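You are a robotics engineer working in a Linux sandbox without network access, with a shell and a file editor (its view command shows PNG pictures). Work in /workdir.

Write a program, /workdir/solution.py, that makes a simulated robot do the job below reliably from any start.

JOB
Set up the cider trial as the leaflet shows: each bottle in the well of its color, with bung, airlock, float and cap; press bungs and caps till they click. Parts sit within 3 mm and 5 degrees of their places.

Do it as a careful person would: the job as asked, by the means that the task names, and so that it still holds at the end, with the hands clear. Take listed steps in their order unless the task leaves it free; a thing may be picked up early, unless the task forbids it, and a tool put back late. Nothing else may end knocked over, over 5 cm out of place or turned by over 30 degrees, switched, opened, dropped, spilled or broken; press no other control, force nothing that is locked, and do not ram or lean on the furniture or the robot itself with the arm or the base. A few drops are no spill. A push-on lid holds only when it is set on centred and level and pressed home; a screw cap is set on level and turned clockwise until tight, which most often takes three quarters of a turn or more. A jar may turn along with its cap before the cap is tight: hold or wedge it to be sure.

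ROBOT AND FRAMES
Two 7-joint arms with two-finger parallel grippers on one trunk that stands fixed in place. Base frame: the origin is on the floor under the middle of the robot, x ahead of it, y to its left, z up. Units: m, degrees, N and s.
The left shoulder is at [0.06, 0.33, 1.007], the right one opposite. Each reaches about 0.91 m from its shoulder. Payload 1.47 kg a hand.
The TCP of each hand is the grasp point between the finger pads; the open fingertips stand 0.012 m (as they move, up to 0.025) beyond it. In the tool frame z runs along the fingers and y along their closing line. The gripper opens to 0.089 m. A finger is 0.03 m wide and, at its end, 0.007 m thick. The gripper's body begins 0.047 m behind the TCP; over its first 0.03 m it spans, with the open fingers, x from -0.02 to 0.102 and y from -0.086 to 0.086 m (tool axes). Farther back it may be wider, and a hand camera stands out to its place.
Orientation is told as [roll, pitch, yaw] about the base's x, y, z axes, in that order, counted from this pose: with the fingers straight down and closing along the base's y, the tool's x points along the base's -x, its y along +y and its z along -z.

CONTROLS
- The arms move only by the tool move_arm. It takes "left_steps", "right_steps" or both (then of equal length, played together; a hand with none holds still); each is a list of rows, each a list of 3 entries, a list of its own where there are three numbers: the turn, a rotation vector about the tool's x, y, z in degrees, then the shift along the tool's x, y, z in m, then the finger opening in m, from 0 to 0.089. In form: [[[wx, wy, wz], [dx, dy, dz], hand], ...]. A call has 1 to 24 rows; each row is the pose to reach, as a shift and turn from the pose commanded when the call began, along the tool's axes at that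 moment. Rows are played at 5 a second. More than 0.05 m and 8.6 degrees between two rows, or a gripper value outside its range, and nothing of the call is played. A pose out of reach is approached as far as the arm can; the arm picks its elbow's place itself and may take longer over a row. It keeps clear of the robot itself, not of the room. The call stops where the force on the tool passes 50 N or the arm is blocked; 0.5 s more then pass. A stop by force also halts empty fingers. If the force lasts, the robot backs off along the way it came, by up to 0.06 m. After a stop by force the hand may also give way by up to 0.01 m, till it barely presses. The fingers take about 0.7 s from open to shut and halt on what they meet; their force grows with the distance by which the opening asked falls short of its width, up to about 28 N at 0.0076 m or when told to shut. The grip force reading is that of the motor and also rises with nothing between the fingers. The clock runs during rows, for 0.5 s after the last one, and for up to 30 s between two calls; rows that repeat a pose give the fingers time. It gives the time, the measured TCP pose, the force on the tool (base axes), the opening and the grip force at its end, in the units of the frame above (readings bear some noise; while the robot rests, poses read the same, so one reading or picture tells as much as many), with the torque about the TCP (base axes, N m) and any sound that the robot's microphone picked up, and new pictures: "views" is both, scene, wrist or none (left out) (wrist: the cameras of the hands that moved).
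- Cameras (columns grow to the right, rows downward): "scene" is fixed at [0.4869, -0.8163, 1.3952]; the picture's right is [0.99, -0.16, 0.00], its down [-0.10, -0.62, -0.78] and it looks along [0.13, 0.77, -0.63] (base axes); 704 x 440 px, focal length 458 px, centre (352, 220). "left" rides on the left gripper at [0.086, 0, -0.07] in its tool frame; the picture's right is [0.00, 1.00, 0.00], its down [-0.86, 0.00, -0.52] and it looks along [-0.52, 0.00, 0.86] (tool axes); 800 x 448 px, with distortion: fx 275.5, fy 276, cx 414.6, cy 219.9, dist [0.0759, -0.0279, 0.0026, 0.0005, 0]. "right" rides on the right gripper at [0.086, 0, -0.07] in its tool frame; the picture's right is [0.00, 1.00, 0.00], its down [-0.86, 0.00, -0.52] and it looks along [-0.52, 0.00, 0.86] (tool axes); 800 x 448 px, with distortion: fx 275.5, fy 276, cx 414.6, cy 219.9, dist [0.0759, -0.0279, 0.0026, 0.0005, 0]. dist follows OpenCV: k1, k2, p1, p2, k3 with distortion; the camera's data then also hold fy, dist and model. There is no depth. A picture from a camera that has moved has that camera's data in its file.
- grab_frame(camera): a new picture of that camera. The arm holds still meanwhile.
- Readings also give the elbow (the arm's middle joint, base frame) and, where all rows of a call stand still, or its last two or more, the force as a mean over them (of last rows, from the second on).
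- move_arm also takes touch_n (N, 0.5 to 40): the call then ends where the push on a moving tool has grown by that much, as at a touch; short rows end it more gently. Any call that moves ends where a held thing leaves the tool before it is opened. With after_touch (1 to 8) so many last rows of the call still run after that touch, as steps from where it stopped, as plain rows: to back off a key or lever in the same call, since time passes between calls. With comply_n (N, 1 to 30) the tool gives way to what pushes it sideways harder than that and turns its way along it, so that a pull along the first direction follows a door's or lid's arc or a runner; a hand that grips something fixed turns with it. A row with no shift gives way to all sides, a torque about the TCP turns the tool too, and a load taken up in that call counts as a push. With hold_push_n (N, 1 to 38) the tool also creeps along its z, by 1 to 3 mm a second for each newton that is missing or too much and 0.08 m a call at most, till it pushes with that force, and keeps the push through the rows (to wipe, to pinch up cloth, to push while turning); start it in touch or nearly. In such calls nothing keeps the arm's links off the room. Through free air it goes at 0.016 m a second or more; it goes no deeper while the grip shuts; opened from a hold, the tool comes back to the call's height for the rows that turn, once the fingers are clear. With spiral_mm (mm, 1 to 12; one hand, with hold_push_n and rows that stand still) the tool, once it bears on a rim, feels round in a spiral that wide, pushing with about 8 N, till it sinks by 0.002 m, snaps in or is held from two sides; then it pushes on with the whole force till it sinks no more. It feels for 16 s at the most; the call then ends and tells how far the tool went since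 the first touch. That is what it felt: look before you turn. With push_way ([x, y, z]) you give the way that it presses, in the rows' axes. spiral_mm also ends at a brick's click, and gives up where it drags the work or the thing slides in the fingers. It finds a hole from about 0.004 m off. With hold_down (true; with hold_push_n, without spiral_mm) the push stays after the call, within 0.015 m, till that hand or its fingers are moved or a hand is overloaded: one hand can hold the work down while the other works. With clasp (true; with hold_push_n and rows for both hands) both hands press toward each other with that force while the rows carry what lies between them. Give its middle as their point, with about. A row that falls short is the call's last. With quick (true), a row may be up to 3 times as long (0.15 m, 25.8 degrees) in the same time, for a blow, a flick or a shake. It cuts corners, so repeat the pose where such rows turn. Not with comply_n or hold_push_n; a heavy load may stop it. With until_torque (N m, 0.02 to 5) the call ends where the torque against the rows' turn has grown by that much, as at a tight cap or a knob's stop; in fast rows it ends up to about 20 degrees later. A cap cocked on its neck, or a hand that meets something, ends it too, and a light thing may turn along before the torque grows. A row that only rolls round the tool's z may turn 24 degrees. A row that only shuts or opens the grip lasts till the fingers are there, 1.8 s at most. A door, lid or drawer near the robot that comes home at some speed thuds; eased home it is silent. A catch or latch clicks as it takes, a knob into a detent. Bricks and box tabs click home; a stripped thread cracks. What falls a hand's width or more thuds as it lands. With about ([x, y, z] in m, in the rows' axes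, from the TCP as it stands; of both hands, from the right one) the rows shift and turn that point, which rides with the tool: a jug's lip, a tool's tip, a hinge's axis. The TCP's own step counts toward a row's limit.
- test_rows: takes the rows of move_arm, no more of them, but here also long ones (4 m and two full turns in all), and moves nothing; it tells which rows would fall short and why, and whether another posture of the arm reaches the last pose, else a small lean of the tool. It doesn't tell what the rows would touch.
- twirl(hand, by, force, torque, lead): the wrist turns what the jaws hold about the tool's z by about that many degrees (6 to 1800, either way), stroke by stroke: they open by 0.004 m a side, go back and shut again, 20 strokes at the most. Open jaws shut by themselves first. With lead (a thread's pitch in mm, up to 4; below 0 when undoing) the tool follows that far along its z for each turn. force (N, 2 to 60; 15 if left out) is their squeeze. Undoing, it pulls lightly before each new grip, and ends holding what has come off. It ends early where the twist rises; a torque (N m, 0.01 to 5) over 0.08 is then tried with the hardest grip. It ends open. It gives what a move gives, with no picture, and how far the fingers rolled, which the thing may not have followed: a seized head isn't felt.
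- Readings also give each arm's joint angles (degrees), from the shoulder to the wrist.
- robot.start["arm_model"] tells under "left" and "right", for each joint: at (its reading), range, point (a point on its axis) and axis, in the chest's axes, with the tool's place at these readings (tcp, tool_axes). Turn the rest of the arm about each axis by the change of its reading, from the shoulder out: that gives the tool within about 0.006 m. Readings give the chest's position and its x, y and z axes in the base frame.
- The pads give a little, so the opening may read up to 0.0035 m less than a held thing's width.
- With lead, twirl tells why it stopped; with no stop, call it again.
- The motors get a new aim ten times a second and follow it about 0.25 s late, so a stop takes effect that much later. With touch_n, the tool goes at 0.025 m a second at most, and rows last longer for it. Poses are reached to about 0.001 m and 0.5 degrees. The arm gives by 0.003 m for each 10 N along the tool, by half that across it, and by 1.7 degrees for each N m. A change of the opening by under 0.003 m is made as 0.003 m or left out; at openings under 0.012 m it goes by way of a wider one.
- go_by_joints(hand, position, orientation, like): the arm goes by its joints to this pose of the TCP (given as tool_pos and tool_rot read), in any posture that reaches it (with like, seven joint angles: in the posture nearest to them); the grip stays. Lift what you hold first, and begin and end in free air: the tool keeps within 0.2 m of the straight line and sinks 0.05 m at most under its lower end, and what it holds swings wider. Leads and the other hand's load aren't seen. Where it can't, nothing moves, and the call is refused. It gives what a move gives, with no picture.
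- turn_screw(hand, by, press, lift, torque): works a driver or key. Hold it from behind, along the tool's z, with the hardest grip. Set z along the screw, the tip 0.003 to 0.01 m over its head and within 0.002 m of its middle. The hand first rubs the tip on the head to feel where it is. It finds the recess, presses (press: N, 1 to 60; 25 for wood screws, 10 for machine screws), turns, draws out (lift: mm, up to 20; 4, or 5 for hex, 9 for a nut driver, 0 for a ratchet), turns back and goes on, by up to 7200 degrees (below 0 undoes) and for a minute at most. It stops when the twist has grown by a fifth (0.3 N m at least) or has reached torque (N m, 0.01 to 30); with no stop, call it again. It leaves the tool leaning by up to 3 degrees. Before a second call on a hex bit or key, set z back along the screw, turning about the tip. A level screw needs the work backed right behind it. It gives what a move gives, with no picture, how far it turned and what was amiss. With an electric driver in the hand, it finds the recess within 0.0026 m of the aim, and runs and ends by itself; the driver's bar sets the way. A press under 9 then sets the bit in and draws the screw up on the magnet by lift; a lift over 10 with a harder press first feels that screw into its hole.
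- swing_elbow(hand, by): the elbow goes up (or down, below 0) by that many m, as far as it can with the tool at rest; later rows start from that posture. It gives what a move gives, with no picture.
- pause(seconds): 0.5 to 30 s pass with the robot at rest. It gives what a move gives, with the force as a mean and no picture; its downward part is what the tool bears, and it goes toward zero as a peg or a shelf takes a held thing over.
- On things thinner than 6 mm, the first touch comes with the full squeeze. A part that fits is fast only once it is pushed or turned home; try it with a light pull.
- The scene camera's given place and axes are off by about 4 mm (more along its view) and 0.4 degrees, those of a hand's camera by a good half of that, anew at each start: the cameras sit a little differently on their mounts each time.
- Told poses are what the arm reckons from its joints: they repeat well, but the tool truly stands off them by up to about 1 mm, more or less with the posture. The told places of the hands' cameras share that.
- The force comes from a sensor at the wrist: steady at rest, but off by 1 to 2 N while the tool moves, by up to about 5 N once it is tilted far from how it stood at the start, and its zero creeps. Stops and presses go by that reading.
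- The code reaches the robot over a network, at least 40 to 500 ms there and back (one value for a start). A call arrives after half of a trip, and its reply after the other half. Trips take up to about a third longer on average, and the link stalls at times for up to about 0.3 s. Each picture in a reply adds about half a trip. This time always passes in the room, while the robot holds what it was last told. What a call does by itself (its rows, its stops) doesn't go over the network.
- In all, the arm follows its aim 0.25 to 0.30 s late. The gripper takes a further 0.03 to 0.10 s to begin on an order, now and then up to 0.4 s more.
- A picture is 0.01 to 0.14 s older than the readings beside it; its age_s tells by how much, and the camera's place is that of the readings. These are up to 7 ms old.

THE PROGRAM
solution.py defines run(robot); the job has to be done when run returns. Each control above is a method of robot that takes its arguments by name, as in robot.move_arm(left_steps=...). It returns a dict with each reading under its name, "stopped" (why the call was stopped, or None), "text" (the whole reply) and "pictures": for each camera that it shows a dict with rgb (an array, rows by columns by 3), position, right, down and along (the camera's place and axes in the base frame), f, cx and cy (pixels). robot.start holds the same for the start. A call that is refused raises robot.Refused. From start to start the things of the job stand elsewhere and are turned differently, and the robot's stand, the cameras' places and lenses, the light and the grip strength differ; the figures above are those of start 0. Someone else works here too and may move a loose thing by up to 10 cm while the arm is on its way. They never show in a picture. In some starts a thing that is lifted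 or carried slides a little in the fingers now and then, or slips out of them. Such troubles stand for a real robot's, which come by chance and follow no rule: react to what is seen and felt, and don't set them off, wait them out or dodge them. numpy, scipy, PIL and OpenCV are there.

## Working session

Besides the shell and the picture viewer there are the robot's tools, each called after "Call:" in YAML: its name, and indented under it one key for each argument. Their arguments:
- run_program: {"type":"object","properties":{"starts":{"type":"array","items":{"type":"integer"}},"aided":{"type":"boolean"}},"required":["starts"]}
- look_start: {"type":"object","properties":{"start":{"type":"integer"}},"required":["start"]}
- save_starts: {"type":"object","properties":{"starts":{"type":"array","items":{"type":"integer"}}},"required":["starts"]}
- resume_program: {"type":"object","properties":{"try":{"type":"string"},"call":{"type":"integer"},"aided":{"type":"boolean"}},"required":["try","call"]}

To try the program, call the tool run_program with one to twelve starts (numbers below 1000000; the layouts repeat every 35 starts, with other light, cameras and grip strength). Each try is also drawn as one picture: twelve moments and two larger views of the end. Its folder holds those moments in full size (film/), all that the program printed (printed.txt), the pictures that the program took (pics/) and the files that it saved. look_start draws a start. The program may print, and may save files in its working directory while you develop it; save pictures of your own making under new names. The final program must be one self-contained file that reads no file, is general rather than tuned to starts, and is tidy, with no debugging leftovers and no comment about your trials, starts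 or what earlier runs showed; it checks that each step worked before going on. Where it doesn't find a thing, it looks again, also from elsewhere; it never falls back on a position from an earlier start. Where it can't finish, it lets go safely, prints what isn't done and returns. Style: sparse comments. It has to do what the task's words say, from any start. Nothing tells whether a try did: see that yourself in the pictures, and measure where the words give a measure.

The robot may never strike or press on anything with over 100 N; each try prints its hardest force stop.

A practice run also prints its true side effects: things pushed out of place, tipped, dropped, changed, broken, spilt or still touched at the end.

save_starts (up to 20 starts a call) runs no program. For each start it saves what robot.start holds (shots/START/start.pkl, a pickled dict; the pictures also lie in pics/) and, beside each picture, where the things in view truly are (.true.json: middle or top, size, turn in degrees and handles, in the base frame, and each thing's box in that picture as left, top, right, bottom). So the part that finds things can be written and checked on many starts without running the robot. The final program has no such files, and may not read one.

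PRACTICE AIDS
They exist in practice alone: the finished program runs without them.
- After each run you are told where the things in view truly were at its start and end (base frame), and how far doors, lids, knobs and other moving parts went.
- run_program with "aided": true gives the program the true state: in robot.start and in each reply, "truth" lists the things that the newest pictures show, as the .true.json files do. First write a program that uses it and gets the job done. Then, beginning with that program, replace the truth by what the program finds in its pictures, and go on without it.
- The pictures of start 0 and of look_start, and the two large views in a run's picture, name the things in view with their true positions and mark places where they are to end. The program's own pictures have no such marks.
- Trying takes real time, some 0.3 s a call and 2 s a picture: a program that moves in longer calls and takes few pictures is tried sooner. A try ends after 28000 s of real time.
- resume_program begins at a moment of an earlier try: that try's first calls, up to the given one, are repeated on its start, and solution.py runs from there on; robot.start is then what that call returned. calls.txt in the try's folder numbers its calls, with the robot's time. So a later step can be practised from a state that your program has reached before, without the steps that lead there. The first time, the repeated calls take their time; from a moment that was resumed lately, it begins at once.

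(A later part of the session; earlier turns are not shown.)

```bash
cd /workdir; ls; ls dev; wc -l solution.py dev/v2.py dev/v3.py dev/m2.py; cmp solution.py dev/final_042.py && echo same
```

```text
dev
pics
runs
shots
solution.py
start0
tab.py
aid1.py
base0.py
base1.py
build.sh
cal.pkl
cal.py
cal2.py
cal3.py
cam.py
col.py
core.py
core039.py
data.py
ed.py
ev.py
ev.sh
ev2.py
fin.py
final_031.py
final_036.py
final_037.py
final_039.py
final_042.py
hook_drag.py
hook_drop.py
hook_gap.py
hook_nat.py
hook_nat2.py
hook_slide.py
kin.py
lg.py
m1.py
m2.py
m2_026.py
m2_027.py
m2_030.py
m2_031.py
m2_037.py
m2_039.py
m2_040.py
m2_c2.py
m2_old.py
mont.py
proto.py
recal.py
rz.py
show.py
slips.py
sol_aided.py
t1.py
t10.py
t11.py
t12.py
t13.py
t14.py
t15.py
t16.py
t17.py
t18.py
t19.py
t2.py
t20.py
t21.py
t22.py
t23.py
t24.py
t25.py
t26.py
t27.py
t28.py
t29.py
t3.py
t30.py
t31.py
t32.py
t33.py
t34.py
t35.py
t36.py
t37.py
t38.py
t39.py
t4.py
t40.py
t41.py
t42.py
t43.py
t44.py
t45.py
t46.py
t47.py
t48.py
t49.py
t5.py
t50.py
t51.py
t52.py
t53.py
t54.py
t55.py
t56.py
t57.py
t58.py
t59.py
t6.py
t6b.py
t7.py
t8.py
t9.py
v1.py
v2.py
v2_026.py
v2_030.py
v2_031.py
v2_037.py
v2_039.py
v2_c2.py
v2_old.py
v3.py
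v3_026.py
v3_030.py
v3_031.py
v3_039.py
v3_c2.py
v3_old.py
why.py
wrap.py
x1.py
x2.py
  1587 solution.py
   560 dev/v2.py
    83 dev/v3.py
   944 dev/m2.py
  3174 total
same
```

```bash
cd /workdir/dev; cat m2.py | sed -n 1,420p
```

```text
OPEN = 0.089
SPARE = 0.022
BOARD = 0.008
SLACK = 0.015
GENTLE, STEEP = 52, 68
AWKWARD = list(itertools.product((0, -0.006, 0.006, -0.012, 0.012, -0.02, 0.02), (0, -12, 12, -24, 24)))
SHIFTED, STUCK = "it has shifted in the fingers", "the arm did not get through"
PRESSING_EDGE = np.array([-0.015, 0, fingertip(0.0)])


class Trouble(Exception):
    """A step did not go as planned."""


class Impasse(Trouble):
    """The same, where trying again is unlikely to help."""


@functools.lru_cache(64)
def hand_points(gap):
    """Points on the fingers, the gripper's body, the camera and the wrist, in the tool frame."""
    tip, half = fingertip(gap), gap / 2
    blocks = [((-0.015, 0.015), (half, half + 0.008), (tip - 0.012, tip)),
              ((-0.015, 0.015), (half, half + 0.012), (tip - 0.045, tip - 0.012)),
              ((-0.017, 0.017), (half, half + 0.042), (-0.075, tip - 0.05)),
              ((-0.02, 0.102), (0, 0.035), (-0.077, -0.047)),
              ((-0.058, 0.11), (0, 0.04), (-0.12, -0.082)),
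              ((-0.04, 0.04), (0, 0.04), (-0.2, -0.13)),
              ((-0.115, 0.045), (0, 0.055), (-0.28, -0.21))]
    points = np.concatenate([box(*(np.linspace(a, b, 2 + int((b - a) / 0.014)) for a, b in block)) for block in blocks])
    return np.concatenate([points, points * [1, -1, 1]])


def azimuth_of(tool):
    return bearing(np.cross(UP, tool[:, 1]))


def hold_tilt(part, tool):
    """The tilt at which the hand holds this part upright."""
    x, _, z = part.axis @ tool
    return np.degrees(np.arctan2(x, -z))


def holding(held, azimuth):
    """The tool axes in which the held part stands upright."""
    tool = aim(azimuth, hold_tilt(held, np.eye(3)))
    return lean(tool @ held.axis).T @ tool


def mountable(part, tool, steepest=STEEP):
    return 15 < hold_tilt(part, tool) < steepest and abs(part.axis @ tool[:, 1]) < 0.3


class Grasp:
    """A way to take a part, with the fingers closing across it or, if it lies, on its ends.

    Where room or reach is short, the hand can be shifted off the part's middle and rolled to one side.
    """

    def __init__(self, part, azimuth, tilt, spare, shift=0.0, roll=0):
        self.azimuth, self.tilt, self.spare, self.shift, self.roll = azimuth, tilt, spare, shift, roll
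        kind, self.width = part.kind, part.kind.width
        if standing(part):
            self.tool = lean(part.axis * np.sign(part.axis[2])) @ aim(azimuth, tilt)
        else:
            quarters = round(wrap(azimuth - bearing(part.axis)) / 90)
            self.tool = aim(bearing(part.axis) + 90 * quarters, tilt)
            self.width = kind.height if quarters % 2 else kind.width
        self.gap = min(self.width + spare, OPEN)
        level = part.bottom() + 0.0025
        if mountable(part, self.tool):
            down, slant, below = -part.axis, hold_tilt(part, self.tool), kind.grip / 2
            centre = part.top + down * below
        else:
            down, slant = -UP, tilt
            centre = part.body if self.width == kind.width else part.middle
            if standing(part):
                centre = np.r_[centre[:2], max(level, part.middle[2] - 0.012) + 0.005]
            below = 0.005 if standing(part) else min(centre[2] - level, 0.013, 0.6 * spare)
        side = 1 if slant >= 0 else -1
        behind = side * min(below * np.tan(np.radians(45 - abs(slant))), 0.015)
        corner = centre + down * below - behind * np.cross(self.tool[:, 1], down)
        tcp, out = corner - self.tool @ [-0.015 * side, 0, fingertip(self.width)], heading(azimuth_of(self.tool))
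        spin = turn(np.radians(roll) * out)
        self.tcp, self.tool = centre + spin @ (tcp - centre) + shift * out, spin @ self.tool
        too_low = level - 0.0005 - self.tcp[2] - fingers_lowest(self.tool, self.width)
        self.tcp += max(too_low, 0) * (UP + down * [1, 1, 0])

    def renewed(self, part):
        return Grasp(part, self.azimuth, self.tilt, self.spare, self.shift, self.roll)

    def bite(self, part):
        """How far the pads reach over the part's axis or, where they close on its ends, over both rims."""
        if self.width == part.kind.width:
            targets = np.linspace(part.top, 2 * part.body - part.top, 9)[None, 1:-1]
        else:
            targets = part.points().reshape(-1, RING, 3)[[0, -1]]
        x, _, z = ((targets - self.tcp) @ self.tool).T
        return ((np.abs(x) < 0.014) * (fingertip(self.width) - z)).max(0).min()

    def held(self, part):
        """The part in the tool's frame, once the fingers have centred it."""
        axis, middle = part.axis @ self.tool, (part.middle - self.tcp) @ self.tool
        axis = unit(axis * [1, 0, 1]) if abs(axis[1]) < 0.5 else np.array([0, np.sign(axis[1]), 0])
        return Part(part.kind, middle * [1, 0, 1] + axis * part.kind.height / 2, axis)


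def carried(held, tcp, tool):
    return Part(held.kind, tcp + tool @ held.top, tool @ held.axis)


def fingers_lowest(tool, gap):
    return (box([-0.015, 0.015], [-gap / 2 - 0.008, gap / 2 + 0.008], [fingertip(gap)]) @ tool[2]).min()


class Hand:
    """One arm. tcp and tool follow the pose last commanded, from which the rows of a move count."""

    def __init__(self, robot, name):
        self.robot, self.name, self.reply = robot, name, robot.start
        self.side = 1 if name == "left" else -1
        self.shoulder = np.array(robot.start["chest position"]) + [0.06, 0.33 * self.side, 0]
        self.tcp, self.tool = self.measured()
        self.gap, self.load, self.width, self.clicked = OPEN, None, 0.0, False
        self.mount, self.gains = np.zeros(6), np.ones(3)
        self.failed = []

    def read(self, key):
        return np.array(self.reply[f"{self.name}_{key}"])

    def measured(self):
        return self.read("tool_pos"), Rotation.from_euler("xyz", self.read("tool_rot"), degrees=True).as_matrix() @ FLIP

    def sync(self):
        self.tcp, self.tool = self.measured()

    def shuns(self, azimuth):
        """How often a move from about this side has failed with the part in work."""
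        return sum(abs(wrap(azimuth - before)) < 25 for before in self.failed)

    def radial(self, point):
        return bearing(point - self.shoulder)

    def slack(self, tcp, tool):
        """How far within the arm's reach a pose lies."""
        x, y, z = (tcp - self.shoulder) @ tool - [0, 0, 0.247]
        return 0.6488 - np.hypot(z, np.hypot(x, y) - 0.076)

    def reaches(self, tcp, tool, rise=0.0):
        return (abs(wrap(azimuth_of(tool) - self.radial(tcp))) < 116
                and min(self.slack(tcp, tool), self.slack(tcp + rise * UP, tool)) > SLACK)

    def call(self, control, **arguments):
        try:
            reply = getattr(self.robot, control)(**arguments)
        except self.robot.Refused:
            raise Trouble("the robot refused a move")
        self.clicked |= "snap" in str(reply.get("heard"))
        return reply

    def unfold(self):
        """Brings the arm into its working posture, with the elbow up and the camera on top."""
        orientation = Rotation.from_matrix(aim(0, 30) @ FLIP).as_euler("xyz", degrees=True).tolist()
        for x, y, z in ((0.52, 0.42, 1.12), (0.58, 0.33, 1.1), (0.5, 0.25, 1.1), (0.6, 0.45, 1.15)):
            with contextlib.suppress(Trouble):
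                self.reply = self.call("go_by_joints", hand=self.name, position=[x, y * self.side, z],
                                       orientation=orientation, like=[0, 0, 0, 130, 0, 0, 0])
                break
        self.sync()

    def twisted(self):
        return np.abs(self.read("joint angles")[::2]).max() > 85

    def play(self, poses, **options):
        """One call through these poses. True if it ran to its end."""
        rows = [[Rotation.from_matrix(self.tool.T @ tool).as_rotvec(degrees=True).tolist(),
                 ((tcp - self.tcp) @ self.tool).tolist(), float(self.gap)] for tcp, tool in poses]
        self.reply = self.call("move_arm", **{self.name + "_steps": rows}, views="none", **options)
        stopped = self.reply["stopped"]
        self.tcp, self.tool = self.measured() if stopped or "hold_push_n" in options else poses[-1]
        if self.load and self.read("finger_gap") < self.width - 0.004:
            self.load, self.gap = None, self.width + 0.01
            raise Trouble("it slipped out of the fingers")
        return not stopped

    def follow(self, poses, speed, rest=2, **options):
        """Moves through these poses, by at most speed a row. True if nothing stopped it."""
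        rows, last = [], (self.tcp, self.tool)
        for k, (tcp, tool) in enumerate(poses):
            shift, spin = tcp - last[0], Rotation.from_matrix(last[1].T @ tool).as_rotvec()
            length = max(np.linalg.norm(shift) / speed, np.linalg.norm(spin) / np.radians(7))
            if length > 0.4 or k == len(poses) - 1:
                count = int(length) + 1
                rows += [(last[0] + shift * i / count, last[1] @ turn(spin * i / count)) for i in range(1, count + 1)]
                last = (tcp, tool)
        rows += [last] * rest
        return all(self.play(rows[k:k + 24], **options) for k in range(0, len(rows), 24))

    def go(self, tcp, speed=0.015, **options):
        return self.follow([(tcp, self.tool)], speed, **options)

    def glide(self, poses, speed, within=0.002, **options):
        """A move through free air, which has to arrive."""
        goal, axes = poses[-1]
        for _ in range(3):
            done = self.follow(poses, speed, **options)
            self.sync()
            miss = max(np.linalg.norm(self.tcp - goal), 0.08 * np.abs(self.tool - axes).max())
            if not done or not within < miss < 0.02:
                break
            poses, speed = poses[-1:], 0.01
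        if not done or miss > 0.005:
            self.failed.append(azimuth_of(axes))
            raise Trouble(STUCK)

    def shift(self, by, speed=0.015):
        self.glide([(self.tcp + by, self.tool)], speed)

    def push(self, firm):
        """Presses down with the fingertips' edge kept on one vertical, till it has clicked and the push is firm."""
        free, back, after = self.read("contact_force"), -heading(self.radial(self.tcp)), 0
        start = self.tcp + self.tool @ PRESSING_EDGE
        for step in range(15):
            force, (tcp, tool) = self.read("contact_force") - free, self.measured()
            after += self.clicked
            if after and (force[2] > firm or after > 2 and force[2] > 8):
                return
            sideways = force * [0.0002, 0.0003, 0] + (start - tcp - tool @ PRESSING_EDGE) * [1, 1, 0]
            if not self.go(self.tcp + sideways - 0.004 * UP + 0.0006 * (step > 0) * back, 0.0022, rest=1):
                break
        if not self.clicked:
            way = unit(0.2 * back - UP) @ self.tool
            self.play([(self.tcp, self.tool)] * 14, hold_push_n=38, push_way=way.tolist())

    def even_out(self, top):
        """Presses all round the middle of a part's top, to take out any lean that is left."""
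        tool = self.tool
        for off in (120, -120, 0):
            tcp = top + 0.008 * heading(self.radial(top) + off) - tool @ PRESSING_EDGE
            self.glide([(tcp + 0.004 * UP, tool)], 0.01)
            self.go(tcp - 0.014 * UP, 0.0015, touch_n=18)
            self.glide([(tcp + 0.008 * UP, tool)], 0.01)

    def set_gap(self, gap):
        self.gap = gap
        self.play([(self.tcp, self.tool)] * 3)

    def let_go(self, gap):
        self.load = None
        self.set_gap(gap)

    def look(self):
        picture = self.call("grab_frame", camera=self.name)["pictures"][self.name]
        return View(picture, *self.measured(), self.read("finger_gap"), self.mount, self.gains)

    def adjust(self, views, table):
        """Sets the camera's white balance by the table top and its mount by the open fingers."""
        wood = colours_at(views[-1], box(np.arange(0.55, 0.85, 0.01), np.arange(-0.22, 0.22, 0.01), [table]))
        self.gains = np.array([180, 143, 93]) / np.median(wood[(wood[:, 0] > 1.3 * wood[:, 2]) & (wood[:, 0] > 50)], 0)
        self.mount = calibrate([self.renew(view) for view in views])[0]
        return [self.renew(view) for view in views]

    def renew(self, view):
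        return View(view.lens, view.tcp, view.tool, view.gap, self.mount, self.gains)


def cells(points):
    index = np.rint((points[..., :2] - GRID[0, 0, :2]) / STEP).astype(int)
    return np.clip(index[..., 0], 0, GRID.shape[0] - 1), np.clip(index[..., 1], 0, GRID.shape[1] - 1)


def raise_ground(ground, points):
    mask = np.zeros(ground.shape, np.uint8)
    cv2.fillConvexPoly(mask, cv2.convexHull(np.int32(np.column_stack(cells(points)[::-1]))), 1)
    np.maximum(ground, mask * np.float32(points[:, 2].max()), out=ground)


def widen(ground, margin, how=cv2.MORPH_DILATE):
    return cv2.morphologyEx(ground, how, np.uint8(disc(margin) > 0.4))


def patches(mask, radius):
    """The convex hulls of those patches of a mask that are wider than a disc."""
    solid = widen(widen(np.uint8(mask), 0.01, cv2.MORPH_CLOSE), radius, cv2.MORPH_OPEN)
    count, labels = cv2.connectedComponents(solid)
    hulls = np.zeros(mask.shape, np.float32)
    for label in range(1, count):
        raise_ground(hulls, GRID[labels == label] + UP)
    return hulls


def depth_inside(mask):
    return cv2.distanceTransform(np.uint8(mask), cv2.DIST_L2, 5) * STEP


def overlap(ground, points, tcp, tool):
    """How far these points of the tool frame would lie under the ground's surface."""
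    points = tcp + points @ tool.T
    return (ground[cells(points)] - points[:, 2]).max()


class Site:
    """A well and the parts that stand in it so far."""

    def __init__(self, colour, mouth):
        self.colour, self.mouth, self.parts = colour, mouth, []

    def base(self):
        """The part that takes the next one; the cap goes onto the airlock, like the float."""
        return self.parts[min(len(self.parts), 3) - 1]

    def seat(self):
        return self.base().top if self.parts else self.mouth

    def home(self, kind):
        return Part(kind, self.seat() + (kind.height - kind.sink) * UP)


class Job:
    def __init__(self, robot):
        self.robot = robot
        self.hands = [Hand(robot, "left"), Hand(robot, "right")]
        self.active = self.hands[0]
        self.table = 0.74
        self.fixed = np.full(GRID.shape[:2], self.table + 0.16, np.float32)
        self.loose, self.sites, self.troubles, self.dead_ends = [], [], [], []

    # Moving

    def known(self):
        return self.loose + [part for site in self.sites for part in site.parts]

    def ground(self, margin=0.0, without=()):
        """The height of everything known, with each thing grown sideways by the margin."""
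        ground = self.fixed.copy()
        if self.sites:
            raise_ground(ground, block_corners(self.block))
        for part in self.known():
            if part not in without:
                for piece in part.pieces():
                    raise_ground(ground, piece)
        return widen(ground, margin) if margin else ground

    def use(self, hand):
        if self.active is not hand:
            self.park(self.active)
        self.active = hand

    def park(self, hand):
        """Takes the hand up and aside, where a twisted arm has room to unfold."""
        tcp = np.array([0.5, 0.48 * hand.side, 1.1])
        try:
            self.travel(hand, tcp, aim(hand.radial(tcp), 30))
        except Trouble:
            if hand.tcp[2] < 1.02:
                raise
            return hand.unfold()
        if hand.twisted():
            hand.unfold()

    def travel(self, hand, goal, tool):
        """Goes to a pose over all that stands between; a load is kept low, but with room to slide in the fingers."""
        ends = [azimuth_of(hand.tool), azimuth_of(tool)]
        first, last = (turn(np.radians(-azimuth) * UP) @ axes for azimuth, axes in zip(ends, (hand.tool, tool)))
        spin = Rotation.from_matrix(first.T @ last).as_rotvec()
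        length = apart(goal, hand.tcp) + 0.12 * (np.radians(abs(ends[1] - ends[0])) + np.linalg.norm(spin))
        points = hand_points(hand.width if hand.load else max(hand.gap, float(hand.read("finger_gap"))))
        if hand.load:
            slide = -hand.load.kind.grip / 2 * UP @ hand.tool
            points = np.concatenate([points, hand.load.points(), hand.load.points() + slide])
        margin = 0.011 if hand.load else 0.02
        ground, poses = self.ground(margin + 0.003), []
        shares = np.linspace(0, 1, int(length / 0.01) + 2)
        for share in shares:
            tcp = hand.tcp + share * (goal - hand.tcp)
            axes = turn(np.radians(np.interp(share, [0, 1], ends)) * UP) @ first @ turn(share * spin)
            if hand.load:
                tcp[2] = min(hand.tcp[2], goal[2])
            if 0 < share < 1 and not (hand.load and hand.load.kind is BOTTLE):
                leans = (axes @ turn([0, np.radians(by), 0]) for by in sorted(range(-60, 61, 2), key=abs))
                axes = next((leant for leant in leans if hand.slack(tcp, leant) > SLACK / 2), axes)
            poses.append((tcp + max(overlap(ground, points, tcp, axes) + margin, 0) * UP, axes))
        heights = np.array([tcp[2] for tcp, _ in poses])
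        heights[[0, -1]] = np.maximum(heights[[0, -1]], [hand.tcp[2], goal[2]])
        heights = (heights - 1.5 * length * np.abs(shares[:, None] - shares)).max(1)
        heights = np.minimum(np.maximum.accumulate(heights), np.maximum.accumulate(heights[::-1])[::-1])
        poses = [(np.r_[tcp[:2], z], axes) for (tcp, axes), z in zip(poses, heights)]
        hand.glide(poses[:1] * 2 + poses + [(goal, tool)], 0.02 if hand.load else 0.04)

    def overlook(self, hand, point, height=0.17):
        """A picture from above the point, or from as near to there as the arm gets."""
        self.use(hand)
        if hand.twisted():
            self.park(hand)
        ground, points, azimuth = self.ground(0.015), hand_points(OPEN), hand.radial(point)
        for back, tilt in itertools.product(np.arange(0, 0.6, 0.02), (30, 35, 40, 45, 50)):
            tool = aim(azimuth, tilt)
            tcp = point + height * UP - back * heading(azimuth) - tool @ [0.086, 0, -0.07]
            tcp = tcp + max(overlap(ground, points, tcp, tool) + 0.02, 0) * UP
            if hand.reaches(tcp, tool):
                break
        hand.gap = OPEN
        self.travel(hand, tcp, tool)
        return hand.look()

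    def nearest_hand(self, point):
        return min(self.hands, key=lambda hand: apart(hand.shoulder, point) - 0.08 * (hand is self.active))

    # Finding things

    def survey(self):
        for hand in self.hands:
            hand.unfold()
        views = []
        for hand in self.hands[::-1]:
            self.use(hand)
            taken = []
            for x, y, z in ((0.58, 0.33, 1.05), (0.66, 0.2, 1.0), (0.62, 0.05, 1.0)):
```

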